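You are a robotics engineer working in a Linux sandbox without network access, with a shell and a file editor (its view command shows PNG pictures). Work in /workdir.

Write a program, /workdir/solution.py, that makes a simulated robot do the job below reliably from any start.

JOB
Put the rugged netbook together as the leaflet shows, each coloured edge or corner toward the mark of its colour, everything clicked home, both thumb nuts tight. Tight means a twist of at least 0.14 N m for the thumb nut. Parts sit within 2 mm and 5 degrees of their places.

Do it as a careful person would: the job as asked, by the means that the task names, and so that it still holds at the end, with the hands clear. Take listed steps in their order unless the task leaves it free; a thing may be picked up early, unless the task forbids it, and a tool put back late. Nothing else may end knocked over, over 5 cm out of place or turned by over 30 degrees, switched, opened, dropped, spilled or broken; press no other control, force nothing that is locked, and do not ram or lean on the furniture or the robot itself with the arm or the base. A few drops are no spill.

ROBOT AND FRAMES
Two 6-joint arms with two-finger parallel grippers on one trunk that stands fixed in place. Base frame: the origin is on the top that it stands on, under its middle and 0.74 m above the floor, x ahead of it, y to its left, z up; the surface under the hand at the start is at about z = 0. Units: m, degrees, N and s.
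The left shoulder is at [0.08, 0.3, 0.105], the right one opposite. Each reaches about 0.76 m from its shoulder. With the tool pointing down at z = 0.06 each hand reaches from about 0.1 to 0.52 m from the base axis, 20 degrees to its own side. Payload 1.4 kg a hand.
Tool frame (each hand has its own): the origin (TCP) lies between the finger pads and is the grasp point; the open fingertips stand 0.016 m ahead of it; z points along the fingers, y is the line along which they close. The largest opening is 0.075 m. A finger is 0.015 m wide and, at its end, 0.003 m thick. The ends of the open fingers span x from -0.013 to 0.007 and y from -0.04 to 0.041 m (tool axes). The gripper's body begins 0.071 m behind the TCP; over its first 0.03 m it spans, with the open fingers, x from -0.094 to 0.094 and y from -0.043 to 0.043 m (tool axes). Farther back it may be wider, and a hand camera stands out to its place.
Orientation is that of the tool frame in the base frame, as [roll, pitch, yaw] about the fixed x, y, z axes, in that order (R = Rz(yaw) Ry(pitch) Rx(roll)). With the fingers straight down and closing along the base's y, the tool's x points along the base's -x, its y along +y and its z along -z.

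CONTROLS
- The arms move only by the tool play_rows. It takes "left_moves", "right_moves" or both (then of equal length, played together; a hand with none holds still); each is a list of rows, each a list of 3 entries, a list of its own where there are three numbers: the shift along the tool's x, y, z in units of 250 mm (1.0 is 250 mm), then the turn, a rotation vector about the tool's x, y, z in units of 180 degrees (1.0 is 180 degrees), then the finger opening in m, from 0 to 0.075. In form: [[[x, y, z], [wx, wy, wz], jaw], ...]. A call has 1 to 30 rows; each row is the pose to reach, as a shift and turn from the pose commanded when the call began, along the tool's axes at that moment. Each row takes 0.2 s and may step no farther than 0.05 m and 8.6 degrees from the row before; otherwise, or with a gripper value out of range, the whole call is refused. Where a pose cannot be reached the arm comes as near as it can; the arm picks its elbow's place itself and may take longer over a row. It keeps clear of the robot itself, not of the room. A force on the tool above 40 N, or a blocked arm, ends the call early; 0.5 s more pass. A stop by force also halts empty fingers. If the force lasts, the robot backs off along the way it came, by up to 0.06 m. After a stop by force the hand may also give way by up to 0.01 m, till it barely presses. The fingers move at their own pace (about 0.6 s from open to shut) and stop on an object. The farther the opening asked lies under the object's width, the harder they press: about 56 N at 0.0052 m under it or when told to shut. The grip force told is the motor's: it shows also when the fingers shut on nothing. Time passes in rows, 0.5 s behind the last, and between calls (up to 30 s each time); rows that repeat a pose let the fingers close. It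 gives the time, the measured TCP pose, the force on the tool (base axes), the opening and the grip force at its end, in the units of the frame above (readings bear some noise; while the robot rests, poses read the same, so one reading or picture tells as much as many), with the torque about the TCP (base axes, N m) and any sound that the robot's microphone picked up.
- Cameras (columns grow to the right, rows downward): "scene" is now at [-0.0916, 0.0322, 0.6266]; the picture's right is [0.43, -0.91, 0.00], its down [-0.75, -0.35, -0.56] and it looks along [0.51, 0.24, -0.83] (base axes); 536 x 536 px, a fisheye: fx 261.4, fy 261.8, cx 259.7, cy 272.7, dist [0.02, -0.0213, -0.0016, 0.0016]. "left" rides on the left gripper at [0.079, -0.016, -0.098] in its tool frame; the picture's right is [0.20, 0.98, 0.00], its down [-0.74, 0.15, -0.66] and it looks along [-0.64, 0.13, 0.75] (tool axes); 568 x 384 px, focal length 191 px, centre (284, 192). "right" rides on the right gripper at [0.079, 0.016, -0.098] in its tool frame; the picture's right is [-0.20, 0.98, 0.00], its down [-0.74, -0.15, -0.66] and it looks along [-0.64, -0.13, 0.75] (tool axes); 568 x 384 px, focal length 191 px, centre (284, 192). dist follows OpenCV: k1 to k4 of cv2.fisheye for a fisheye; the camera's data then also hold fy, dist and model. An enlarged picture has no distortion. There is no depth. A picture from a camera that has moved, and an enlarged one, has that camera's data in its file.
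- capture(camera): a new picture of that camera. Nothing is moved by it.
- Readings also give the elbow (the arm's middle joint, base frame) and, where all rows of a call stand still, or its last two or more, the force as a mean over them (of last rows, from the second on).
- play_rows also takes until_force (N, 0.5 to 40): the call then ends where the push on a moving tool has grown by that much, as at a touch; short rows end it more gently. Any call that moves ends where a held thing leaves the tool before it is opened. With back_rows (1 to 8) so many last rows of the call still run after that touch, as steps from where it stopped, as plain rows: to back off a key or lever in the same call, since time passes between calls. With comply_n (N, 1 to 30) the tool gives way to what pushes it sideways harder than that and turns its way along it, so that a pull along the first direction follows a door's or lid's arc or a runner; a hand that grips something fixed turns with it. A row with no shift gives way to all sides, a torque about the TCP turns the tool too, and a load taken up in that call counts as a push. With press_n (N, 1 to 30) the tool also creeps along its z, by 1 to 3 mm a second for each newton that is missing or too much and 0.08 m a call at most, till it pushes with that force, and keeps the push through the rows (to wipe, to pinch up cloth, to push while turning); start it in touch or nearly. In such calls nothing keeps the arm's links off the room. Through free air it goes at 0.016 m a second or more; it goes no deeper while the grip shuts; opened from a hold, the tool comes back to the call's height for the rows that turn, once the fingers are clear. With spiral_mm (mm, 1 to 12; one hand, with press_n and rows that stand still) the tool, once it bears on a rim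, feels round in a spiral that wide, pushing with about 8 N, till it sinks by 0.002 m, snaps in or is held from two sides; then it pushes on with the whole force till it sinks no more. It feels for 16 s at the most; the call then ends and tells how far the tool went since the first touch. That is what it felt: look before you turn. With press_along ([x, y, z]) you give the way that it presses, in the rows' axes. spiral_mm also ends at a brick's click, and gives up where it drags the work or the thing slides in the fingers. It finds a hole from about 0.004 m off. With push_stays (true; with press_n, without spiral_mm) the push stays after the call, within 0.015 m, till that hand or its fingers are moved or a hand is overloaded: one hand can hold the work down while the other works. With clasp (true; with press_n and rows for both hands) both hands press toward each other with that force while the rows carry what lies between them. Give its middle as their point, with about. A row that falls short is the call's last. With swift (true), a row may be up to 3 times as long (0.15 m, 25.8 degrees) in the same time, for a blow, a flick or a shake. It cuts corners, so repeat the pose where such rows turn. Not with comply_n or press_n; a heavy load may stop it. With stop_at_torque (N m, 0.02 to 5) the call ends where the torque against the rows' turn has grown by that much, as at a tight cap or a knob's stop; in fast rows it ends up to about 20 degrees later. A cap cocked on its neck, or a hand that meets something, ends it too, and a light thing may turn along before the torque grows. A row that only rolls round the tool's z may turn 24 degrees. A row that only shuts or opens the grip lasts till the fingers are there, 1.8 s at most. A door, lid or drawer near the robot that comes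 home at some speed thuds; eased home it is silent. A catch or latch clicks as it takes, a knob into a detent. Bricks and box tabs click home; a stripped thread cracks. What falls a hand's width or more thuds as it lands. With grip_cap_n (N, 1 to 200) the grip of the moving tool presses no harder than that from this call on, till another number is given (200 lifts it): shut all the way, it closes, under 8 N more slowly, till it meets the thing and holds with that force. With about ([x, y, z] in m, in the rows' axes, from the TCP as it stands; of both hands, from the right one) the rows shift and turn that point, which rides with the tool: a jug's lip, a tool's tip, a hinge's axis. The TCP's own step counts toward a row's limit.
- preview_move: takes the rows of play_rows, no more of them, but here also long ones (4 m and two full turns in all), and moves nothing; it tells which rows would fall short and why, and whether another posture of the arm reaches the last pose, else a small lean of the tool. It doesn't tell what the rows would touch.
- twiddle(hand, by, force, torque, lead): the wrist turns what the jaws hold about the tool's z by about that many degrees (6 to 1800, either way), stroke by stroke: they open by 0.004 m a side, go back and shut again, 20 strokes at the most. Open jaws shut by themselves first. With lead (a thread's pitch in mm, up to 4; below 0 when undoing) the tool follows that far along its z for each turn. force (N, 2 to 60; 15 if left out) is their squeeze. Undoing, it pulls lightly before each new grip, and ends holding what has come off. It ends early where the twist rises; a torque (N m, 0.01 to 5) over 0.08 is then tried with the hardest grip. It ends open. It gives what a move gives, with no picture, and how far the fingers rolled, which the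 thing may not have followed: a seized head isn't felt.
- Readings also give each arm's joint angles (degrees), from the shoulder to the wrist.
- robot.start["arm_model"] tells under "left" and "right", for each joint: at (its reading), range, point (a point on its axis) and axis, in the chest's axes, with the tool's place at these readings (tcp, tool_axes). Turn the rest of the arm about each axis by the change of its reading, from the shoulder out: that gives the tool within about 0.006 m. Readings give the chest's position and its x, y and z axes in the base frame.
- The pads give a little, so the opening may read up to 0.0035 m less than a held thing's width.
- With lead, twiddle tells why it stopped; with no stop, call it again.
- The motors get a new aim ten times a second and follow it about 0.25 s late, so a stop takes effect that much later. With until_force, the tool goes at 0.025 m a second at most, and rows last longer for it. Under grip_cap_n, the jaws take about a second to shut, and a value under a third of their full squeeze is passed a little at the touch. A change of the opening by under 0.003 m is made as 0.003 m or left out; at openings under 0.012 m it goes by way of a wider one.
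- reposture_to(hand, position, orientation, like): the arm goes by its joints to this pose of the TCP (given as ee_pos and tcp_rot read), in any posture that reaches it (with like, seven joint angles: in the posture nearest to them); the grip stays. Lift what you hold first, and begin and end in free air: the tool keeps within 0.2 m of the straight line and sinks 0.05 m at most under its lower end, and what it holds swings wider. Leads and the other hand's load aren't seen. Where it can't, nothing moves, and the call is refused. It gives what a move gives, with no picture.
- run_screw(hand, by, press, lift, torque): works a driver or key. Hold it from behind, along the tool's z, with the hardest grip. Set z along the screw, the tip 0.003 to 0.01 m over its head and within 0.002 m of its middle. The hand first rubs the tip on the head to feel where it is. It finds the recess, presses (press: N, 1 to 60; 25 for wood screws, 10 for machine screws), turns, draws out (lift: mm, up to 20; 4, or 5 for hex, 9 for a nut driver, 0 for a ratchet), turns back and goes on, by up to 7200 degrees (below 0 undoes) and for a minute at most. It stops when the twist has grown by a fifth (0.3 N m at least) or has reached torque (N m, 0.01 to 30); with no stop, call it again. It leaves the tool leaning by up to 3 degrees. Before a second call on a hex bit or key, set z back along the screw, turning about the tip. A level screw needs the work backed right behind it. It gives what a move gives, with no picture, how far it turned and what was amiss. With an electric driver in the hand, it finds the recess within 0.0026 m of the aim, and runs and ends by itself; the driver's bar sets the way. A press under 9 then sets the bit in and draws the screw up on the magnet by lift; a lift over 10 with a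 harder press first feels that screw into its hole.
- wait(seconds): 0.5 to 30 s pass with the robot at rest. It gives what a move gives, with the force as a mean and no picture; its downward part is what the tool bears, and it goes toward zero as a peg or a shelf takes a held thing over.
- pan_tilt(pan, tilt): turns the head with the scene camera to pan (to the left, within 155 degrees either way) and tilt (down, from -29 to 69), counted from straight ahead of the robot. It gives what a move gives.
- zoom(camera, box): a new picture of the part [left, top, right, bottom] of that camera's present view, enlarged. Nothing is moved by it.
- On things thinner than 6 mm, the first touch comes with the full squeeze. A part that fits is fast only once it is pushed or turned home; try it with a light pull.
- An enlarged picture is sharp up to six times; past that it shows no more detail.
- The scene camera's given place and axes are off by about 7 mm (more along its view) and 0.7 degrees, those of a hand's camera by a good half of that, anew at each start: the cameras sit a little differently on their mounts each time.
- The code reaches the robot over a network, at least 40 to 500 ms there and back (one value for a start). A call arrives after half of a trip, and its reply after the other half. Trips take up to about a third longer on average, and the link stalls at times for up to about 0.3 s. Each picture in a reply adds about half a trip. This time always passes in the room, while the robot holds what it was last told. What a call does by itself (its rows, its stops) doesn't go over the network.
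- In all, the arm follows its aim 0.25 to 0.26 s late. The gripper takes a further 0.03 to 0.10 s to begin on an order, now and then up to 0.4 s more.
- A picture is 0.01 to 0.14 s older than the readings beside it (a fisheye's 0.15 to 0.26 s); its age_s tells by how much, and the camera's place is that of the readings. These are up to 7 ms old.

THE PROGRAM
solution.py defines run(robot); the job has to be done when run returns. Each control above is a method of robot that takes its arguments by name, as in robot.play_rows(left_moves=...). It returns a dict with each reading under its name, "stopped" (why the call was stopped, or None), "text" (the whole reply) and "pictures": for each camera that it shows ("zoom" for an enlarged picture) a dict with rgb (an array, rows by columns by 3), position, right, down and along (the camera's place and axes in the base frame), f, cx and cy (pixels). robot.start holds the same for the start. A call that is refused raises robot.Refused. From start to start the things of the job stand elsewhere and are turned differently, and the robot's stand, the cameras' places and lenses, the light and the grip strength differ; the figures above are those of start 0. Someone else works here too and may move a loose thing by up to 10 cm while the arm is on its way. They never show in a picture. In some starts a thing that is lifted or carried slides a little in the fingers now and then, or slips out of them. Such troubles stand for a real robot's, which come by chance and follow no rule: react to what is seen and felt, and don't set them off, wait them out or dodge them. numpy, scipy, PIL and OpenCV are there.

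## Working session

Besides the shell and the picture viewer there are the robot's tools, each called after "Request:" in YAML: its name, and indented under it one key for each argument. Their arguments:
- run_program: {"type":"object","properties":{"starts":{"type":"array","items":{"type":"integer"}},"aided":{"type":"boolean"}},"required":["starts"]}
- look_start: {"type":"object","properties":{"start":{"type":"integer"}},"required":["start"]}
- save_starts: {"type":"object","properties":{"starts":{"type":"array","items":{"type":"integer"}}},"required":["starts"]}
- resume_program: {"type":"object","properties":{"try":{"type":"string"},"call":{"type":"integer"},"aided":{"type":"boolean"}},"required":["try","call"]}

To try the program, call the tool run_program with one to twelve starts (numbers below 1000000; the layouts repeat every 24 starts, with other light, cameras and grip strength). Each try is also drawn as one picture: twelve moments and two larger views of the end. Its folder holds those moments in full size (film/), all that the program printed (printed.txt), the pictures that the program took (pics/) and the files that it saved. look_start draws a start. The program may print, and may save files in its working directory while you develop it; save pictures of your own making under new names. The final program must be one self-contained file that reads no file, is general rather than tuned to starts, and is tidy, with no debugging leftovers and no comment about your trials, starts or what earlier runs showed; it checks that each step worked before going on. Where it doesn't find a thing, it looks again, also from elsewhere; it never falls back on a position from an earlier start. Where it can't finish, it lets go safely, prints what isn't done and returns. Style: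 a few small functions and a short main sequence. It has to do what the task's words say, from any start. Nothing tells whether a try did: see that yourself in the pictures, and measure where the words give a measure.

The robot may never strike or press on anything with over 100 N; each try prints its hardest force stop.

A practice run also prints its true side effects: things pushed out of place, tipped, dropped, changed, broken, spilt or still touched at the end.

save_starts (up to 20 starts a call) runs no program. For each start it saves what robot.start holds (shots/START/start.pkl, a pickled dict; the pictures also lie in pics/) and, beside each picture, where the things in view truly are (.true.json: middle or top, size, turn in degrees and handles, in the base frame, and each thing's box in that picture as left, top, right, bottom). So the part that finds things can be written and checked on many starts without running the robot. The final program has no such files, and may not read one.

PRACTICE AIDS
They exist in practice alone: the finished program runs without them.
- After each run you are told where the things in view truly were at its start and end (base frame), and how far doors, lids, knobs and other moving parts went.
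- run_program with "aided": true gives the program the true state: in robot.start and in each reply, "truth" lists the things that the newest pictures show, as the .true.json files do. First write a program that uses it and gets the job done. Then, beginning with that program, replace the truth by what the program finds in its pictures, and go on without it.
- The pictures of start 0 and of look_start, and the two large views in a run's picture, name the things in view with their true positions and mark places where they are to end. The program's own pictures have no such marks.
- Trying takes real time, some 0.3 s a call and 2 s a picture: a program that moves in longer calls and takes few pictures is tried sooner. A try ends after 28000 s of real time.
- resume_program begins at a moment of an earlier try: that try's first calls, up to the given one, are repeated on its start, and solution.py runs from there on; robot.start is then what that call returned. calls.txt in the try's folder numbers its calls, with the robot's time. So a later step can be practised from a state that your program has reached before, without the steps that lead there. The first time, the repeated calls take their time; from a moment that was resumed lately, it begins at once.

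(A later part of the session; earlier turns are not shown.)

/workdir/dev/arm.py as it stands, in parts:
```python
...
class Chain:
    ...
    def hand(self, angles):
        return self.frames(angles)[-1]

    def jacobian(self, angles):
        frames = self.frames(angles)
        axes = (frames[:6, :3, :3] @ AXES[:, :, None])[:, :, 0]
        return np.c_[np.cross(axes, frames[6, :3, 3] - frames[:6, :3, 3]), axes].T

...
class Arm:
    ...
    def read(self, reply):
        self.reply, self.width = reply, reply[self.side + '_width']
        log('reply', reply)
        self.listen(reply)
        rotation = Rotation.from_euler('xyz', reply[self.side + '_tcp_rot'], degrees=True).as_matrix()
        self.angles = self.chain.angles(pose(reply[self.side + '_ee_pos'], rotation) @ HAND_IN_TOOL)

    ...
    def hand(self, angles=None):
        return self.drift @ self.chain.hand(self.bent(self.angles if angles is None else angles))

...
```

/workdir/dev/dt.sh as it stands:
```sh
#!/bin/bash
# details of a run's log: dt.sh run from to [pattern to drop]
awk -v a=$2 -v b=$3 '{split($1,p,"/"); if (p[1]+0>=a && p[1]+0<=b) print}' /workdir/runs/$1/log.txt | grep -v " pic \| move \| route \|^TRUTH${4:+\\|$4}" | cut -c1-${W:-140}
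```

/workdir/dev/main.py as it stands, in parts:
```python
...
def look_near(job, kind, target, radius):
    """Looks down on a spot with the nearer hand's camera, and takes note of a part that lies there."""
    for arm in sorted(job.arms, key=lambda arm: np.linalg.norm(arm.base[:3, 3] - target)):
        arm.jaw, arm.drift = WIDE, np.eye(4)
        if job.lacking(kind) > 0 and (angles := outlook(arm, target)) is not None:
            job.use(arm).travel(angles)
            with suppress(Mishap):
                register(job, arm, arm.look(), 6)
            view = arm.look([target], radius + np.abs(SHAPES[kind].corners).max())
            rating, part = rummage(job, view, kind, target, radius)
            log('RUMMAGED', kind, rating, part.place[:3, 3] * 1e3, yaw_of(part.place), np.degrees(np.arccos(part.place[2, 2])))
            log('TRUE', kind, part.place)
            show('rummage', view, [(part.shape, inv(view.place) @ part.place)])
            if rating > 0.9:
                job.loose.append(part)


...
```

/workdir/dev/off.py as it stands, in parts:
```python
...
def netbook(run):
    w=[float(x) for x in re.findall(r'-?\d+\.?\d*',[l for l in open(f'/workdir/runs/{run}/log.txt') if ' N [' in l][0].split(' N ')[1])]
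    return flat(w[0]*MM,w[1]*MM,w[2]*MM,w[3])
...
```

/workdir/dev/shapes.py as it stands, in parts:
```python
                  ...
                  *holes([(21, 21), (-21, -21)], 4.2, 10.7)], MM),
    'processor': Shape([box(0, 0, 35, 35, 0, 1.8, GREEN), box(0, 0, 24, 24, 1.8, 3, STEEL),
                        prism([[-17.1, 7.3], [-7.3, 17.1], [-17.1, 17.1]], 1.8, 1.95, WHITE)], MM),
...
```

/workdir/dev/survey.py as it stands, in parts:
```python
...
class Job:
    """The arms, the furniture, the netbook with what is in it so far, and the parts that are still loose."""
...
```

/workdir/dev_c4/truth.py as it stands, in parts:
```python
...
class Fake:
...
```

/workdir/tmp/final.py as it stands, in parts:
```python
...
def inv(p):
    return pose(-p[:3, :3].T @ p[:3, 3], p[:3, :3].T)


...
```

```bash
cd /workdir && W=170 dev/dt.sh 026_start4 1190 1402 " align \| register \| askew " | cut -c1-125;  grep " pic " runs/026_start4/log.txt | awk '{split($1,p,"/"); if (p[1]>1180 && p[1]<1402) printf "%s:%s:%s ", p[1],$3,$4}'; echo; W=170 dev/dt.sh 026_start5 870 890 | cut -c1-125; grep -h "pressed.*True" runs/02[3-6]*/log.txt | awk '{print $3}' | sort -n | uniq -c | tr '\n' ';'
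```

```text
1192/1791 gripped [-1.26  0.55  0.59  0.01  0.49  0.17] 18.30 20.00 53.50
1206/1812 regauge 0.48 [-0.32 -0.02 -0.11  0.    0.32  0.  ]
1206/1814 regauge 0.57 [-0.5  -0.02 -0.23  0.01  1.88  0.  ]
1206 TRUE coin cell [324.  16.  47.] 63.0 tilt 1 [0.045, 0.049] mine [321.9  17.1  44.4]
1212/1825 regauge 0.51 [ 0.25 -0.05  0.33  0.    0.02 -0.  ]
1212/1825 regauge 0.72 [-0.05 -0.    1.51 -0.03 -2.97 -0.  ]
1212 TRUE coin cell [325.  19.  38.] 63.0 tilt 2 [0.036, 0.04] mine [323.4  20.8  36.7]
1215/1831 regauge 0.72 [ 0.    0.01 -0.03  0.    0.16 -0.  ]
1215 TRUE coin cell [327.  17.  37.] 63.0 tilt 2 [0.035, 0.039] mine [325.1  18.8  36.1]
1223/1841 touch -0.59 depth -0.25
1223/1843 regauge 0.88 [-0.04  0.   -0.02  0.    0.23 -0.  ]
1223 TRUE coin cell [326.  19.  31.] 63.0 tilt 1 [0.029, 0.033] mine [323.7  20.4  30.1]
1223/1843 misfit [ 1.95 -0.67  0.13 -0.41 -0.48 -0.1 ]
1223/1843 SEATED 0 2.07 0.13 -0.25
1223/1843 allowance [ 0.47 -0.4 ]
1226/1849 regauge 0.62 [-0.31  0.01 -0.34 -0.    0.28 -0.  ]
1226 TRUE coin cell [325.  18.  40.] 63.0 tilt 1 [0.039, 0.042] mine [323.2  19.   39.1]
1232/1856 regauge 0.77 [ 0.33 -0.02  0.27 -0.   -0.04 -0.  ]
1232 TRUE coin cell [326.  19.  38.] 64.0 tilt 2 [0.036, 0.04] mine [324.3  20.5  36.7]
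1236/1861 touch -0.73 depth -0.25
1236/1863 regauge 0.88 [ 0.01  0.02 -0.06  0.    0.17  0.  ]
1236 TRUE coin cell [327.  17.  31.] 64.0 tilt 2 [0.029, 0.033] mine [324.6  18.6  29.3]
1236/1863 misfit [ 0.23  0.51 -0.62  0.    0.5   0.02]
1236/1863 SEATED 1 0.56 -0.62 -0.25
1242/1869 push right 3.81 29.09
1242/1871 inspect coin cell 0.97 [-0.65 -0.18  0.17  0.26  0.07 -0.  ]
1242 TRUE coin cell [327.  18.  28.] 67.0 tilt 0 [0.027, 0.03] mine [325.7  18.7  27.6]
1242/1871 misfit [   0.17    0.66    1.67    0.23   -0.23 -120.01]
1242/1871 CHECK coin cell 0.68 1.67 0.27 True
1251/1877 pressed 10.00 [-1.56, -1.88, 11.32] False [324.12  18.84  28.42]
1252/1878 pressed 15.00 [-1.2, -2.01, 17.29] False [323.4   19.23  27.5 ]
1254/1880 pressed 20.00 [-1.94, -3.19, 22.71] False [323.15  19.35  26.46]
1256/1881 pressed 25.00 [-0.98, -1.02, 26.69] False [321.62  17.21  21.15]
1257/1883 pressed 29.14 [-2.13, -3.05, 30.81] False [321.7   16.46  19.83]
1259/1885 PUSHED 1.18 [ 1.05  0.25  1.14  0.44 -0.14  0.34] False
1262/1890 inspect coin cell 0.90 [ 0.63  0.34 -0.79 -0.49  0.05  0.  ]
1262 TRUE coin cell [327.  17.  28.] 67.0 tilt 0 [0.027, 0.03] mine [325.   18.7  26.8]
1262/1890 misfit [   0.15   -0.06    0.87   -0.01    0.32 -120.01]
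1262/1890 CHECK coin cell 0.16 0.87 0.26 True
1271/1897 pressed 10.00 [-0.21, -0.08, 11.6] False [324.82  18.88  28.69]
1273/1899 pressed 15.00 [-1.27, -1.86, 17.66] False [323.68  19.04  27.76]
1274/1901 pressed 20.00 [-1.62, -3.32, 23.06] False [323.26  19.5   27.04]
1276/1903 pressed 25.00 [-1.76, -2.85, 26.33] False [322.23  16.86  21.13]
1278/1906 pressed 29.14 [-1.55, -2.79, 31.04] False [321.71  16.84  19.91]
1279/1908 PUSHED 1.66 [ 1.75 -0.33  1.56  0.16  0.09  0.4 ] False
1283/1913 inspect coin cell 0.92 [-0.18  0.15 -0.16 -0.16 -0.41  0.  ]
1283 TRUE coin cell [327.  17.  28.] 68.0 tilt 0 [0.027, 0.03] mine [325.1  18.5  26.7]
1283/1913 misfit [   0.37    0.03    0.72   -0.53    0.24 -120.01]
1283/1913 CHECK coin cell 0.37 0.72 0.48 True
1292/1920 pressed 10.00 [-0.04, -0.31, 12.43] False [326.11  19.17  28.3 ]
1294/1922 pressed 15.00 [-0.88, -1.42, 17.53] False [325.79  19.26  27.38]
1295/1924 pressed 20.00 [-1.69, -2.72, 23.34] False [325.05  19.6   26.35]
1297/1926 pressed 25.00 [-1.41, -1.87, 26.76] False [323.34  17.37  20.54]
1298/1928 pressed 29.06 [-0.73, -0.9, 32.01] False [323.01  17.46  19.63]
1300/1930 PUSHED 1.16 [-0.08 -1.48  0.44  0.24  0.08  0.12] False
1304/1934 inspect coin cell 0.93 [ 0.04 -0.02 -0.07 -0.41 -0.03  0.  ]
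1304 TRUE coin cell [327.  17.  28.] 67.0 tilt 0 [0.027, 0.03] mine [325.1  18.6  26.6]
1304/1934 misfit [   0.33    0.      0.64   -0.81    0.65 -120.  ]
1304/1934 CHECK coin cell 0.33 0.64 0.86 True
1304/1934 MISHAP the coin cell doesn't lie in its seat
1322/1952 sight 0.95
1322/1952 netbook [-0.51  0.13  0.    0.    0.    0.05]
1322/1956 direct coin cell 36 52 9.05
1322/1956 ===== coin cell right 20.00 strain 4.83 4.22 lean 10.00
1341/1967 inspect coin cell 1.00 [0.18 0.05 0.57 0.16 0.86 0.  ]
1341 TRUE coin cell [327.  17.  28.] 67.0 tilt 0 [0.027, 0.03] mine [325.1  18.4  27.2]
1351/1976 trim -1.50 -2.21
1352/1978 gripped [ 1.91 -0.13  1.9  -0.53 -0.29  0.3 ] 18.30 20.00 54.10
1352/1978 MISHAP the fingers didn't close on the coin cell as they should
1366/1994 sight 0.94
1366/1994 netbook [-0.51  0.13  0.    0.    0.    0.05]
1366/1995 push left 3.00 30.92
1386/2007 inspect coin cell 1.00 [-0.58  0.13 -0.26  0.05 -0.22  0.  ]
1386 TRUE coin cell [327.  18.  28.] 62.0 tilt 0 [0.027, 0.03] mine [325.2  19.   26.9]
1386/2007 misfit [-0.07  0.18  0.97  0.34  1.49 -0.  ]
1386/2007 CHECK coin cell 0.19 0.97 1.53 True
1395/2015 pressed 10.00 [-1.58, 1.85, 11.12] False [326.39  18.93  29.  ]
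1396.6 REPLY {'heard': 'snap'}
1397/2017 pressed 15.00 [-1.78, 2.18, 16.69] True [325.32  18.44  27.38]
1398/2018 PUSHED 1.85 [ 0.31  1.39  1.42  0.07  0.15 -0.06] True
1402/2022 DONE coin cell 15
1402/2023 direct wireless card 31 55 7.44
1402/2023 ===== wireless card right 30.00 strain 2.61 4.83 lean 10.00
1183:66:locate 1206:67:held 1212:68:held 1215:69:held 1223:70:held 1226:71:held 1232:72:held 1236:73:held 1242:74:inspect 1262:75:inspect 1283:76:inspect 1304:77:inspect 1341:78:inspect 1386:79:inspect 
878/1330 search coin cell 0.03 0.83
878/1330 askew 0.82 0.63 [ 0.99  0.06  1.47 -5.19 -3.25 -0.02]
878/1330 locate coin cell 0.82 [ 4.67  3.32 -1.34  0.04  0.07  0.  ] [ 217.56 -257.88   10.66]
878 TRUE coin cell [ 223. -261.   14.] -74.0 tilt 0 [0.012, 0.015] mine [ 217.6 -257.9   10.7]
881/1332 align 0 [ 7.92  1.28 -0.    1.13 -4.36 -0.16] above 9.96
883/1334 align 1 [ 0.36  0.13 -0.   -0.04 -0.3   0.34] above 8.00
886/1336 trim -1.42 -0.12
887/1338 gripped [-1.31 -1.04  0.78 -0.22  0.13 -0.23] 2.30 20.00 51.60
887/1338 MISHAP the fingers didn't close on the coin cell as they should
      8 10.00;     20 15.00;     15 20.00;      2 25.00;      1 30.00;      1 35.00;
```

```bash
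cd /workdir/dev && cat > t_x.py <<'E'
from off import *
import ast
for run in sorted(glob.glob('/workdir/runs/02[3-6]_start*')):
    st=int(run.split('start')[-1]); job=Job(truth.Fake(st%24)); last=None; kind=None; P=[]
    N=netbook(os.path.basename(run))
    for l in open(run+'/log.txt'):
        w=l.split()
        if len(w)>2 and w[1]=='move': last=(w[2],np.radians(ast.literal_eval(l[l.index('['):l.index(']')+1])))
        if len(w)>2 and w[1]=='CHECK': kind=w[2]
        if len(w)>2 and w[1]=='pressed':
            if not P: posture=last
            P.append((float(w[2]),'True' in l))
        elif len(w)>2 and w[1]=='PUSHED':
            arm=job.arms[posture[0]=='right']; h=inv(N)@arm.chain.hand(posture[1])
            e=Rotation.from_matrix(h[:3,:3]).as_euler('ZYX',degrees=True)
            if kind not in('processor','fan','speaker','heat','disk','cover','inlet'): print(os.path.basename(run),kind,posture[0],'yaw,lean,roll',e.round(0),P[-1],l.split('PUSHED')[1].strip()[:40])
            P=[]
        elif len(w)>2 and w[1] not in('REPLY',): P=[]
E
python3 t_x.py
```

```text
023_start1 battery left yaw,lean,roll [-180.    2.   -1.] (15.0, True) 5.45 [ 0.42 -1.    1.19 -0.26 -0.42 -0.2
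023_start18 battery left yaw,lean,roll [ 1. -0.  3.] (10.0, False) 4.17 [ 0.98 -0.13  3.97  0.93 -0.59 -0.2
023_start18 battery left yaw,lean,roll [1. 0. 3.] (15.0, True) 3.05 [-0.07 -1.01 -0.71  0.2   0.18 -0.3
023_start6 battery left yaw,lean,roll [ 0. -8.  3.] (15.0, True) 3.88 [ 0.45  0.19  0.92  0.37  0.31 -0.1
023_start6 foot left yaw,lean,roll [46. -3. -1.] (20.0, True) 0.30 [ 0.11 -0.56 -0.13  0.08  0.35  0.0
024_start3 coin left yaw,lean,roll [146.  12.  -3.] (20.0, True) 1.96 [ 1.05 -1.58  1.2   0.03  0.6   0.3
024_start3 wireless left yaw,lean,roll [87. -2. -2.] (10.0, True) -0.28 [ 0.53  0.38  0.21  0.17 -0.07  0.
024_start3 memory left yaw,lean,roll [87. -1. -3.] (15.0, True) 2.53 [ 1.85 -0.39  2.23 -0.4  -0.28  0.0
024_start3 memory left yaw,lean,roll [42. -2. -2.] (15.0, True) 3.58 [ 1.82 -0.25  2.99 -0.13 -0.59 -0.0
024_start8 coin left yaw,lean,roll [145.  10.  -1.] (30.0, True) 2.29 [ 1.35 -0.07  0.98  0.24 -0.18  0.1
024_start8 wireless left yaw,lean,roll [85.  1. -0.] (10.0, True) 0.66 [ 0.95 -0.17  0.96 -0.14 -0.12 -0.0
024_start8 memory left yaw,lean,roll [85.  1. -0.] (20.0, True) 3.83 [ 1.62 -0.52  2.9  -0.18 -0.35 -0.0
024_start8 memory left yaw,lean,roll [40.  1. -1.] (20.0, True) 4.03 [ 1.23 -0.09  3.21  0.14 -0.27 -0.0
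024_start8 battery left yaw,lean,roll [175.   0.   0.] (10.0, False) 5.97 [-0.45 -0.54  4.02 -0.55 -0.02 -0.0
024_start8 battery left yaw,lean,roll [-5.  0. -1.] (10.0, False) 4.16 [ 2.24  0.44  3.66  0.63 -0.3  -0.2
025_start16 battery left yaw,lean,roll [-33.   0.   3.] (15.0, True) 5.37 [ 2.24  2.41  1.03  0.65 -0.09 -0.4
025_start2 wireless left yaw,lean,roll [121.   1.   1.] (10.0, True) 1.03 [ 0.12 -0.4   1.23  0.29  0.26  0.0
026_start14 coin left yaw,lean,roll [ 59. -10.  -1.] (15.0, True) 2.12 [-0.01 -1.13  1.44  0.05 -0.06 -0.0
026_start14 wireless left yaw,lean,roll [89.  0. -1.] (10.0, True) 0.71 [-0.85 -0.62  1.12 -0.1  -0.21 -0.1
026_start14 memory left yaw,lean,roll [89.  0. -1.] (20.0, True) 1.33 [-0.11 -0.89  0.63 -0.2  -0.33 -0.1
026_start14 memory left yaw,lean,roll [44.  0. -1.] (15.0, True) 1.65 [-1.51 -0.29  0.66  0.05  0.29 -0.3
026_start14 battery left yaw,lean,roll [-16.  -1.  -0.] (10.0, False) 5.05 [1.01 3.84 4.44 1.12 0.12 0.28] Fal
026_start14 battery left yaw,lean,roll [-17.  -1.  -0.] (15.0, True) 3.49 [ 3.07  0.74  0.1  -0.03  0.11 -0.3
026_start14 foot left yaw,lean,roll [104.   6.  -0.] (25.0, True) 0.42 [ 1.24 -1.93 -0.04  0.45  0.16 -0.1
026_start4 coin right yaw,lean,roll [-122.    9.    1.] (29.14, False) 1.18 [ 1.05  0.25  1.14  0.44 -0.14  0.3
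026_start4 coin right yaw,lean,roll [-122.    9.    1.] (29.14, False) 1.66 [ 1.75 -0.33  1.56  0.16  0.09  0.4
026_start4 coin right yaw,lean,roll [-122.    9.    1.] (29.06, False) 1.16 [-0.08 -1.48  0.44  0.24  0.08  0.1
026_start4 coin left yaw,lean,roll [-59.   9.   1.] (15.0, True) 1.85 [ 0.31  1.39  1.42  0.07  0.15 -0.0
026_start4 wireless left yaw,lean,roll [16. -0. -0.] (10.0, True) 0.79 [-0.48 -0.21  1.39  0.19 -0.21  0.2
026_start4 memory right yaw,lean,roll [178.   1.   2.] (15.0, True) 1.27 [ 0.86  1.12  0.66 -0.05  0.23  0.2
026_start4 memory right yaw,lean,roll [178.   0.   2.] (15.0, True) 0.42 [ 1.55  1.71  0.11  0.21 -0.03  0.3
026_start4 battery left yaw,lean,roll [ 0. -1. -0.] (10.0, False) 5.93 [ 1.17 -0.44  5.85  0.47 -0.45 -0.1
026_start4 battery left yaw,lean,roll [ 0. -0. -0.] (15.0, True) 4.88 [-0.08 -0.69  0.98  0.07  0.1  -0.1
026_start4 foot left yaw,lean,roll [-29.  -0.   1.] (15.0, True) 0.34 [ 1.73 -0.3  -0.56  0.13  0.1  -0.0
026_start4 foot right yaw,lean,roll [-137.   -1.    2.] (15.0, True) 2.15 [ 0.82  0.2   1.44 -0.18  0.03  0.2
026_start5 clip left yaw,lean,roll [29. -2. -1.] (20.0, True) 0.70 [ 0.46 -1.26 -0.01 -0.4   0.18 -0.5
026_start7 coin left yaw,lean,roll [88.  0. -1.] (20.0, True) 1.52 [-1.6   0.37  1.02  0.1  -0.56 -0.1
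026_start7 wireless left yaw,lean,roll [88. 11. -1.] (10.0, True) 1.60 [ 1.16  0.33  2.14  0.2  -0.06 -0.1
026_start7 memory left yaw,lean,roll [-2. -1. -2.] (35.0, True) 1.44 [ 0.26 -0.02  0.44 -0.   -0.2  -0.1
026_start7 memory left yaw,lean,roll [88.  1. -1.] (20.0, True) 1.52 [-0.38 -0.68  0.82 -0.11 -0.05 -0.1
```

```bash
cd /workdir && python3 - <<'E'
from PIL import Image
import glob
fs=[glob.glob(f'runs/026_start4/ov/{n:03d}_*')[0] for n in (73,74,77,79)]+[glob.glob(f'runs/026_start5/ov/{n:03d}_*')[0] for n in (48,49)]
M=Image.new('RGB',(568*3,768))
for i,f in enumerate(fs): M.paste(Image.open(f),((i%3)*568,(i//3)*384))
M.save('tmp/m0.png'); print('ok')
E
```

```text
ok
```

View /workdir/tmp/m0.png

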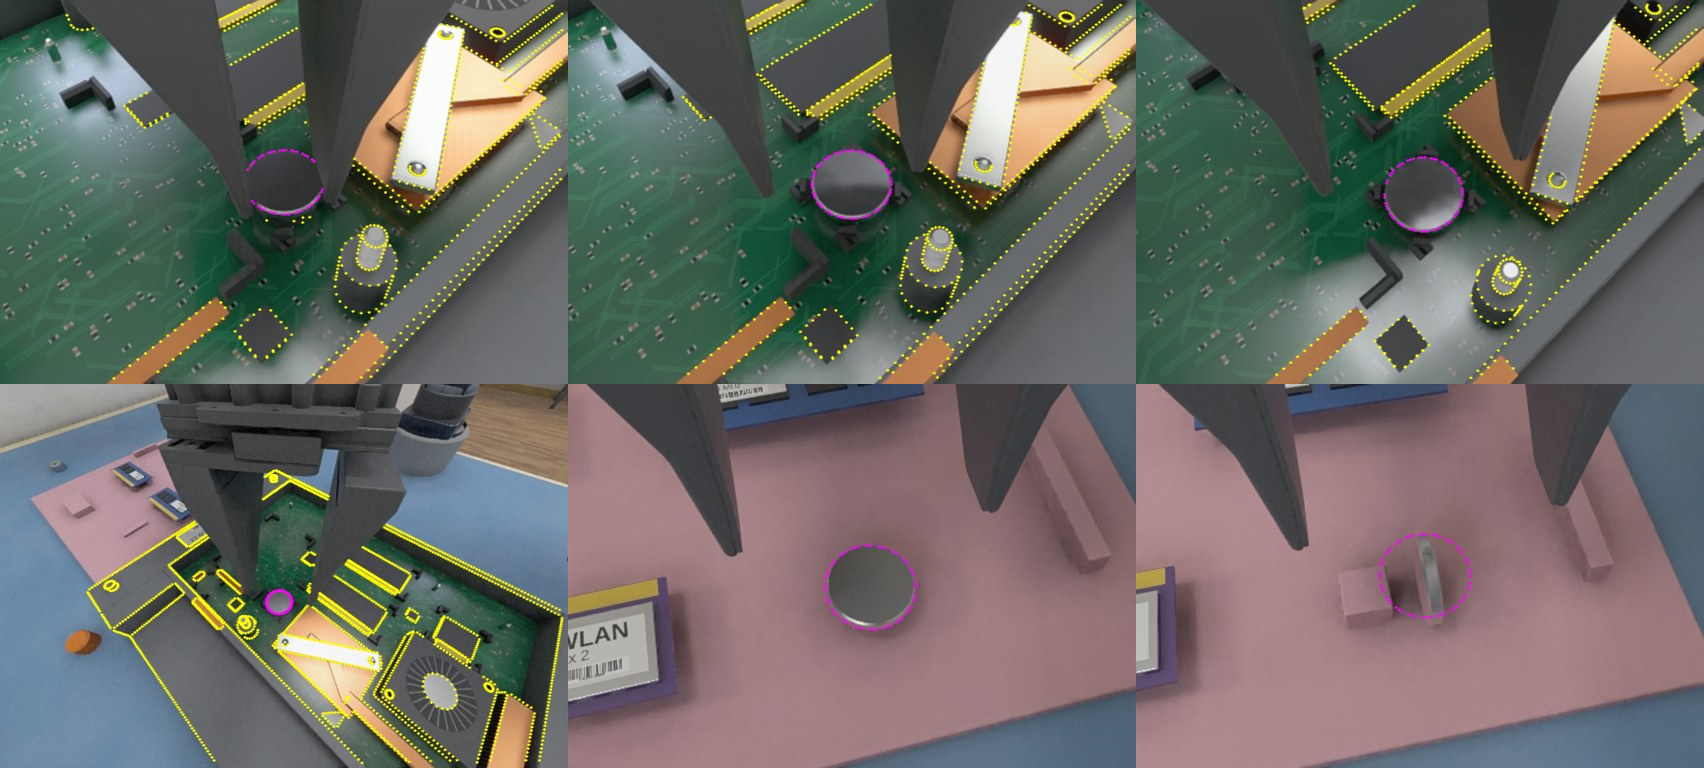

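```bash
cd /workdir && W=230 awk '{split($1,p,"/"); if (p[1]+0>=176 && p[1]+0<=197) print}' runs/026_start5/log.txt | grep -v " pic \|^TRUTH" | cut -c1-250; echo;  awk '{split($1,p,"/"); if (p[1]+0>=582 && p[1]+0<=593) print}' runs/026_start7/log.txt | grep -v " pic \|^TRUTH" | cut -c1-250; grep -h -A1 RUMMAGED runs/02[2-6]*/log.txt | grep -v "^--" | awk '/RUMMAGED/{r=$0; getline t; print r " || " t}' | sed 's/RUMMAGED//; s/mine.*//' | cut -c1-150 | grep -v "speaker 1.4"
```

```text
176/257 move right 1 [10.0, 11.55, 80.15, -91.69, 0.03, -0.0] [-57.12, -19.19, 20.33, -1.97, 0.1, -112.73] [-0.07, -0.15, 0.07, 0.19, -0.07, -0.03] [-1.0, -1.0, -1.0, 1.0, 1.0, -1.0] [0.32, 1.05, 0.9, 0.72, 0.86, 0.72] [0.0, 0.0, 0.0, 0.0, 0.0, 0.0]
180/260 move right 0 [0.0, -40.0, 85.0, -135.0, 0.0, 0.02] [-10.08, -51.7, 4.92, -43.12, -0.1, 0.0] [-0.43, 0.85, -0.28, -0.87, 1.13, 0.06] [-1.0, -1.0, 1.0, -1.0, -1.0, 0.0] [0.32, 1.05, 0.9, 0.72, 0.86, 0.72] [0.0, 0.0, 0.0, 0.0, 0.0, 0.0]
181/261 route 48.15 11
186/265 move left 1 [3.19, 40.12, 52.53, -94.97, -1.29, 30.9] [12.93, 28.82, -29.03, -0.71, -0.99, 30.65] [-0.02, 0.05, -0.49, 0.06, 0.23, 0.19] [1.0, -1.0, 1.0, -1.0, -1.0, 1.0] [0.32, 1.05, 0.9, 0.72, 0.86, 0.72] [0.0, 0.0, 0.0, 0.0, 0.0, 0.0]
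186/266 search fan 0.03 0.96
186/266 locate fan 0.99 [ 0.43  1.4  -1.14 -0.06 -0.29 -0.4 ] [469.31 302.37  -1.14]
186 TRUE fan [475. 298.   6.] -56.0 tilt 0 [0.0, 0.011] mine [469.3 302.4  -1.1]
189/268 move left 1 [3.25, 40.83, 55.38, -98.42, -1.64, 30.37] [0.12, 0.66, 2.47, -3.49, -0.12, -0.35] [0.01, 0.33, -0.36, -0.1, -0.08, -0.2] [1.0, 1.0, 1.0, -1.0, -1.0, -1.0] [0.32, 1.05, 0.9, 0.72, 0.86, 0.72] [0.0, 0.0, 0.0, 0.0, 0.0, 0.0]
189/268 align 0 [ 6.5   0.78 -0.    0.1  -3.06 -0.12] above 19.55
190/269 move left 1 [3.24, 39.06, 58.48, -102.03, -1.56, 30.37] [0.0, -1.44, 2.74, -3.72, 0.0, -0.2] [-0.04, -0.67, -0.15, -0.06, 0.03, -0.13] [0.0, -1.0, 1.0, -1.0, 0.0, -1.0] [0.32, 1.09, 0.86, 0.74, 0.86, 0.75] [0.0, 0.07, -0.09, -0.02, 0.0, -0.03
190/269 align 1 [ 0.92  0.2  -0.   -0.04 -0.15 -0.1 ] above 11.44
192/271 move left 1 [3.29, 39.06, 58.48, -101.97, -1.59, 30.37] [0.0, -0.67, -0.15, 0.0, 0.0, -0.13] [-0.03, -0.49, -0.12, 0.0, -0.01, -0.1] [0.0, -1.0, -1.0, 0.0, 0.0, -1.0] [0.32, 1.14, 0.83, 0.74, 0.86, 0.75] [0.0, -0.21, -0.11, -0.03, 0.0, -0.03]
192/271 align 2 [ 0.78 -0.09 -0.   -0.06 -0.13 -0.1 ] above 12.82
194/273 move left 0 [3.32, 41.27, 58.6, -101.98, -1.58, 30.47] [0.0, 1.73, 0.0, 0.0, 0.0, 0.0] [0.05, 0.96, -0.23, 0.2, 0.01, -0.07] [0.0, 1.0, 0.0, 0.0, 0.0, 0.0] [0.32, 1.18, 0.84, 0.74, 0.86, 0.75] [0.0, -0.37, -0.11, -0.03, 0.0, -0.03]
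195/274 move left 1 [3.27, 40.32, 59.51, -102.96, -1.58, 30.53] [0.0, 0.0, 0.68, -0.79, 0.0, 0.0] [0.06, 0.02, 0.71, -0.92, 0.05, 0.04] [0.0, 0.0, 1.0, -1.0, 0.0, 0.0] [0.32, 1.18, 0.84, 0.74, 0.86, 0.75] [0.0, -0.37, -0.11, -0.03, 0.0, -0.03]
195/274 trim -6.55 -6.87
196/275 gripped [ 0.09 -0.53  7.17 -0.44 -0.75  0.11] 48.70 50.00 51.00
196/275 MISHAP the fingers didn't close on the fan as they should

584/788 move left 1 [-75.73, 45.09, 42.34, -98.04, -1.2, -2.04] [1.11, -0.58, 2.22, -2.01, 0.0, -1.15] [0.16, -0.61, -0.01, -0.23, -0.06, -0.06] [1.0, -1.0, 1.0, -1.0, 0.0, -1.0] [0.45, 1.17, 0.91, 0.9, 0.9, 0.79] [0.0, 0.0, 0.0, 0.0, 0.0, 0.0]
584/789 locate coin cell 0.85 [-0.54  0.38  1.23 -0.1  -0.14  0.  ] [ 184.3  -138.64   18.89]
584 TRUE coin cell [ 173. -144.   14.] -87.0 tilt 0 [0.012, 0.015] mine [ 184.3 -138.6   18.9]
586/791 move left 1 [-75.64, 44.66, 46.25, -101.57, -1.35, -2.11] [0.21, -0.76, 3.38, -3.53, -0.19, -0.11] [0.26, -0.23, -0.39, 0.31, -0.09, -0.14] [1.0, -1.0, 1.0, -1.0, -1.0, -1.0] [0.45, 1.21, 0.91, 0.93, 0.9, 0.8] [0.02, -0.24, -0.0, -0.04, 0.0, 
586/791 align 0 [ 2.25 -1.31 -0.   -1.13 -0.25  0.1 ] above 6.60
587/792 move left 1 [-75.89, 44.89, 46.63, -102.28, -0.68, -1.97] [0.0, 0.0, 0.0, -0.4, 0.59, 0.0] [0.08, -0.05, 0.04, 0.13, 0.11, 0.02] [0.0, 0.0, 0.0, -1.0, 1.0, 0.0] [0.45, 1.24, 0.87, 0.89, 0.9, 0.8] [0.02, -0.27, -0.1, 0.02, 0.0, -0.01]
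587/792 align 1 [ 0.67  0.92 -0.   -0.73  0.37  0.11] above 6.42
589/793 move left 0 [-75.97, 45.65, 46.6, -102.41, -0.78, -1.99] [0.0, 0.71, 0.0, 0.0, 0.0, 0.0] [0.06, 0.3, 0.12, -0.11, -0.02, -0.05] [0.0, 1.0, 0.0, 0.0, 0.0, 0.0] [0.44, 1.24, 0.87, 0.86, 0.92, 0.8] [0.02, -0.27, -0.1, 0.04, 0.02, -0.01]
590/794 move left 1 [-76.03, 45.35, 47.16, -103.0, -0.76, -1.94] [0.0, 0.0, 0.68, -0.7, 0.0, 0.0] [0.03, 0.14, 0.63, -0.48, 0.0, -0.04] [0.0, 0.0, 1.0, -1.0, 0.0, 0.0] [0.44, 1.24, 0.87, 0.86, 0.92, 0.8] [0.02, -0.27, -0.1, 0.04, 0.02, -0.01]
590/794 trim -3.84 -4.63
592/795 gripped [ 2.41 -1.42  4.36  0.53  0.07 -0.2 ] 0.00 20.00 43.20
592/795 MISHAP the fingers didn't close on the coin cell as they should
467/623  foot 1.11 [152.64 211.64  12.49] -0.01 0.72 || 467 TRUE foot [159. 206.   9.] -131.0 tilt 90 [-0.002, 0.019] 
341/547  heat sink 1.13 [307.39 -48.    -0.52] 168.09 5.89 || 341 TRUE heat sink [336. -31.   6.] 168.0 tilt 6 [-0.006, 0.018] 
601/863  heat sink 1.38 [ 365.43 -425.3     1.04] -177.66 1.77 || 601 TRUE heat sink [ 412. -402.    3.] -178.0 tilt 2 [-0.005, 0.011] 
924/1382  coin cell 0.90 [ 201.87 -190.19   11.31] -0.00 0.82 || 924 TRUE coin cell [ 220. -262.   14.] 14.0 tilt 90 [0.002, 0.026] 
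969/1439  coin cell 0.84 [ 205.48 -189.05   12.26] 0.00 1.66 || 969 TRUE coin cell [ 220. -262.   14.] 14.0 tilt 90 [0.002, 0.026] 
994/1465  coin cell 0.86 [ 227.53 -255.46   -5.07] -0.01 1.54 || 994 TRUE coin cell [ 220. -262.   14.] 14.0 tilt 90 [0.002, 0.026] 
1044/1519  coin cell 0.00 [363.77 319.85  -0.39] 0.00 0.36 || 1044 TRUE coin cell [ 220. -262.   14.] 14.0 tilt 90 [0.002, 0.026] 
1068/1543  coin cell 0.00 [202.64 265.71   0.19] -0.00 0.06 || 1068 TRUE coin cell [ 220. -262.   14.] 14.0 tilt 90 [0.002, 0.026] 
1095/1574  coin cell 0.91 [320.63  80.49  29.71] -0.18 18.21 || 1095 TRUE coin cell [ 220. -262.   14.] 14.0 tilt 90 [0.002, 0.026] 
```

```bash
cd /workdir && grep -h " trim " runs/02[56]*/log.txt | awk '{a=$3;b=$4; k=(a<0?"down":"up"); m=(a<0?-a:a); c=(m<1.2?"<1.2":(m<2?"<2":(m<3?"<3":">3"))); n[k c]++; g[k c]+=(a-b)/a; s[k c]+=((a-b)/a<0.25)} END{for (k in n) print k,n[k],"mean gain",g[k]/n[k],"stuck",s[k]}'; grep -h " gripped " runs/02[56]*/log.txt | sed 's/\[/ /; s/\]/ /' | awk '{print $5}' | sort -n | tr '\n' ' '
```

```text
up<2 34 mean gain 0.370253 stuck 28
up<3 15 mean gain 0.401632 stuck 8
down<2 62 mean gain 0.365393 stuck 36
down<3 18 mean gain 0.902154 stuck 5
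up>3 5 mean gain 1.12811 stuck 1
down>3 13 mean gain 0.360356 stuck 6
up<1.2 52 mean gain 0.211278 stuck 37
down<1.2 30 mean gain 0.406684 stuck 16
-2.1 -1.16 -1.08 -0.98 -0.87 -0.71 -0.68 -0.67 -0.66 -0.54 -0.51 -0.35 -0.34 -0.3 -0.27 -0.19 -0.15 -0.12 -0.1 -0.08 -0.07 -0.06 -0.03 -0.01 0.03 0.05 0.07 0.1 0.17 0.17 0.17 0.21 0.23 0.32 0.33 0.37 0.39 0.46 0.46 0.48 0.5 0.54 0.55 0.59 0.64 0.66 0.68 0.68 0.69 0.69 0.7 0.7 0.7 0.7 0.7 0.72 0.74 0.75 0.76 0.78 0.78 0.91 0.97 1.02 1.11 1.12 1.14 1.18 1.18 1.24 1.3 1.3 1.33 1.39 1.41 1.48 1.73 1.89 1.9 2.03 2.09 2.11 2.22 2.26 2.36 2.49 2.52 2.77 2.9 2.92 3.08 3.69 3.94 4.36 6.63 7.12 7.17 
```

```bash
cd /workdir/dev && cat > an026.py <<'E'
from off import *
import ast
R=[]
for run in sorted(glob.glob('/workdir/runs/02[56]_start*')):
    st=int(run.split('start')[-1]); job=Job(truth.Fake(st%24)); L=open(run+'/log.txt').read().split('\n')
    for i,l in enumerate(L):
        w=l.split()
        if len(w)>2 and w[1]=='move' and l.count('[')==6:
            at,step,miss,way,play,sag=[np.array(ast.literal_eval('['+x.split(']')[0]+']')) for x in l.split('[')[1:]]
            nxt=L[i+1].split()[1] if len(L[i+1].split())>1 else ''
            arm=job.arms[w[2]=='right']; J=arm.chain.jacobian(np.radians(at))
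            lead=play*[1,np.clip(-J[2,1]/.33,.5,1.5),1,1,1,1]
            R.append((st*2+(w[2]=='right'),int(w[3]),nxt,at,step,miss,way,lead,sag,J[2]))
pickle.dump(R,open('/workdir/tmp/moves.pkl','wb'))
for j in (1,2,3,4,5,0):
    print('joint',j)
    for name,sel in (('align',lambda r:r[2]=='align'),('trim',lambda r:r[2]=='trim')):
        for lo,hi in ((.1,.3),(.3,.6),(.6,1.2),(1.2,3),(3,20)):
            for sg in (1,-1):
                x=np.array([(r[5][j]*sg,abs(r[4][j]),r[7][j]+sg*r[8][j]) for r in R if r[1] and sel(r) and lo<abs(r[4][j])<=hi and r[6][j]==sg and r[4][j]*sg>0])
                if len(x)>7: print(f'  {name} {lo}-{hi} {sg:+d} n={len(x)} miss {x[:,0].mean():.2f} sd {x[:,0].std():.2f} stuck {np.mean(x[:,1]-x[:,0]<.08):.2f} lead {x[:,2].mean():.2f}',end=';')
            print()
E
python3 an026.py | grep -v "^$" | cut -c1-170
```

```text
joint 1
  align 0.1-0.3 +1 n=17 miss -0.07 sd 0.17 stuck 0.18 lead 1.29;  align 0.1-0.3 -1 n=22 miss 0.20 sd 0.17 stuck 0.73 lead 1.66;
  align 0.3-0.6 +1 n=15 miss -0.17 sd 0.23 stuck 0.00 lead 1.28;  align 0.3-0.6 -1 n=26 miss 0.25 sd 0.22 stuck 0.31 lead 1.62;
  align 0.6-1.2 +1 n=18 miss -0.06 sd 0.32 stuck 0.00 lead 1.17;  align 0.6-1.2 -1 n=79 miss 0.38 sd 0.26 stuck 0.04 lead 1.47;
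  align 1.2-3 +1 n=38 miss -0.07 sd 0.31 stuck 0.00 lead 1.20;  align 1.2-3 -1 n=127 miss 0.30 sd 0.31 stuck 0.00 lead 1.39;
  align 3-20 +1 n=14 miss -0.15 sd 0.23 stuck 0.00 lead 1.06;  align 3-20 -1 n=15 miss 0.17 sd 0.22 stuck 0.00 lead 0.97;
joint 2
  align 0.1-0.3 +1 n=11 miss -0.21 sd 0.41 stuck 0.18 lead 0.85;
  align 0.3-0.6 -1 n=14 miss 0.26 sd 0.47 stuck 0.36 lead 0.98;
  align 0.6-1.2 +1 n=17 miss -0.04 sd 0.39 stuck 0.06 lead 0.80;
  align 1.2-3 +1 n=165 miss -0.04 sd 0.32 stuck 0.00 lead 0.87;  align 1.2-3 -1 n=13 miss 0.19 sd 0.40 stuck 0.00 lead 0.99;
  align 3-20 +1 n=137 miss -0.06 sd 0.34 stuck 0.00 lead 0.86;  align 3-20 -1 n=8 miss 0.29 sd 0.39 stuck 0.00 lead 1.24;
  trim 0.1-0.3 +1 n=38 miss 0.14 sd 0.14 stuck 0.63 lead 0.88;  trim 0.1-0.3 -1 n=57 miss 0.20 sd 0.09 stuck 0.75 lead 0.94;
  trim 0.3-0.6 +1 n=68 miss 0.15 sd 0.32 stuck 0.44 lead 0.80;  trim 0.3-0.6 -1 n=40 miss 0.26 sd 0.35 stuck 0.62 lead 0.90;
  trim 0.6-1.2 +1 n=17 miss 0.03 sd 0.55 stuck 0.24 lead 0.84;  trim 0.6-1.2 -1 n=8 miss 0.09 sd 0.40 stuck 0.00 lead 0.91;
joint 3
  align 0.1-0.3 +1 n=69 miss 0.04 sd 0.20 stuck 0.33 lead 0.86;  align 0.1-0.3 -1 n=153 miss -0.01 sd 0.19 stuck 0.29 lead 0.94;
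  align 0.3-0.6 +1 n=31 miss 0.01 sd 0.23 stuck 0.13 lead 0.84;  align 0.3-0.6 -1 n=76 miss 0.04 sd 0.24 stuck 0.14 lead 0.97;
  align 0.6-1.2 +1 n=10 miss 0.16 sd 0.29 stuck 0.00 lead 0.91;  align 0.6-1.2 -1 n=20 miss -0.01 sd 0.23 stuck 0.00 lead 0.81;
  align 1.2-3 +1 n=10 miss -0.03 sd 0.27 stuck 0.00 lead 0.90;  align 1.2-3 -1 n=71 miss 0.10 sd 0.21 stuck 0.00 lead 0.91;
  align 3-20 -1 n=250 miss 0.11 sd 0.25 stuck 0.00 lead 0.90;
  trim 0.1-0.3 +1 n=35 miss 0.11 sd 0.12 stuck 0.31 lead 0.98;  trim 0.1-0.3 -1 n=21 miss 0.15 sd 0.11 stuck 0.57 lead 0.88;
  trim 0.3-0.6 +1 n=55 miss 0.17 sd 0.20 stuck 0.20 lead 0.90;  trim 0.3-0.6 -1 n=73 miss 0.19 sd 0.25 stuck 0.34 lead 0.90;
  trim 0.6-1.2 +1 n=16 miss 0.08 sd 0.29 stuck 0.00 lead 0.85;  trim 0.6-1.2 -1 n=29 miss 0.26 sd 0.40 stuck 0.17 lead 0.91;
joint 4
  align 0.1-0.3 +1 n=165 miss -0.01 sd 0.14 stuck 0.19 lead 0.92;  align 0.1-0.3 -1 n=157 miss -0.02 sd 0.13 stuck 0.18 lead 0.93;
  align 0.3-0.6 +1 n=86 miss 0.04 sd 0.16 stuck 0.03 lead 0.95;  align 0.3-0.6 -1 n=66 miss 0.02 sd 0.16 stuck 0.03 lead 0.93;
  align 0.6-1.2 +1 n=33 miss 0.01 sd 0.21 stuck 0.00 lead 0.93;  align 0.6-1.2 -1 n=35 miss 0.04 sd 0.11 stuck 0.00 lead 0.92;
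  align 1.2-3 +1 n=13 miss -0.02 sd 0.08 stuck 0.00 lead 0.95;  align 1.2-3 -1 n=16 miss 0.09 sd 0.14 stuck 0.00 lead 0.90;
  align 3-20 +1 n=11 miss 0.12 sd 0.14 stuck 0.00 lead 0.96;
joint 5
  align 0.1-0.3 +1 n=154 miss 0.01 sd 0.13 stuck 0.27 lead 0.76;  align 0.1-0.3 -1 n=149 miss 0.01 sd 0.13 stuck 0.26 lead 0.78;
  align 0.3-0.6 +1 n=26 miss 0.02 sd 0.18 stuck 0.00 lead 0.75;  align 0.3-0.6 -1 n=46 miss 0.04 sd 0.13 stuck 0.02 lead 0.80;
  align 0.6-1.2 +1 n=23 miss -0.02 sd 0.17 stuck 0.00 lead 0.77;  align 0.6-1.2 -1 n=20 miss 0.13 sd 0.19 stuck 0.00 lead 0.78;
  align 1.2-3 +1 n=10 miss 0.07 sd 0.15 stuck 0.00 lead 0.74;  align 1.2-3 -1 n=10 miss 0.19 sd 0.22 stuck 0.00 lead 0.78;
joint 0
  align 0.1-0.3 +1 n=79 miss 0.09 sd 0.08 stuck 0.46 lead 0.41;  align 0.1-0.3 -1 n=57 miss 0.06 sd 0.10 stuck 0.37 lead 0.40;
  align 0.3-0.6 +1 n=42 miss 0.11 sd 0.09 stuck 0.00 lead 0.41;  align 0.3-0.6 -1 n=26 miss 0.10 sd 0.10 stuck 0.04 lead 0.41;
  align 0.6-1.2 +1 n=16 miss 0.11 sd 0.15 stuck 0.00 lead 0.41;  align 0.6-1.2 -1 n=16 miss 0.10 sd 0.12 stuck 0.00 lead 0.39;
  align 1.2-3 +1 n=8 miss 0.22 sd 0.17 stuck 0.00 lead 0.43;  align 1.2-3 -1 n=14 miss 0.00 sd 0.10 stuck 0.00 lead 0.41;
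```

```bash
cd /workdir && python3 - <<'E'
from PIL import Image
import glob
fs=[glob.glob(f'runs/026_start5/ov/{n:03d}_*')[0] for n in (1,2,3)]
M=Image.new('RGB',(568*3,384))
for i,f in enumerate(fs): M.paste(Image.open(f),((i%3)*568,(i//3)*384))
M.save('tmp/m0.png'); print('ok')
E
grep -E " found " runs/026_start5/log.txt | grep -E "foot|fan|nut|disk"; grep furniture runs/026_start5/log.txt | tail -1
```

```text
ok
135/205 found fan 1.44 [467.92 301.92   0.  ] 124.79
135/205 found disk 1.44 [475.86 175.03   0.  ] -23.76
135/205 found nut 1.43 [504.29  95.88  -0.  ] 0.01
135/205 found nut 1.42 [464.84  49.42  -0.  ] -0.01
135/205 found foot 1.41 [464.12 597.11  -0.  ] -0.17
135/205 found foot 1.40 [636.44 442.63   0.  ] 0.16
135/205 found foot 1.40 [477.99 513.54  -0.  ] -0.19
135/205 found foot 1.40 [512.39 392.95  -0.  ] 0.12
135/166 furniture 740.00 730.00 -462.00 [544.   160.76] [ 285.56 -190.3 ] 15.78
```

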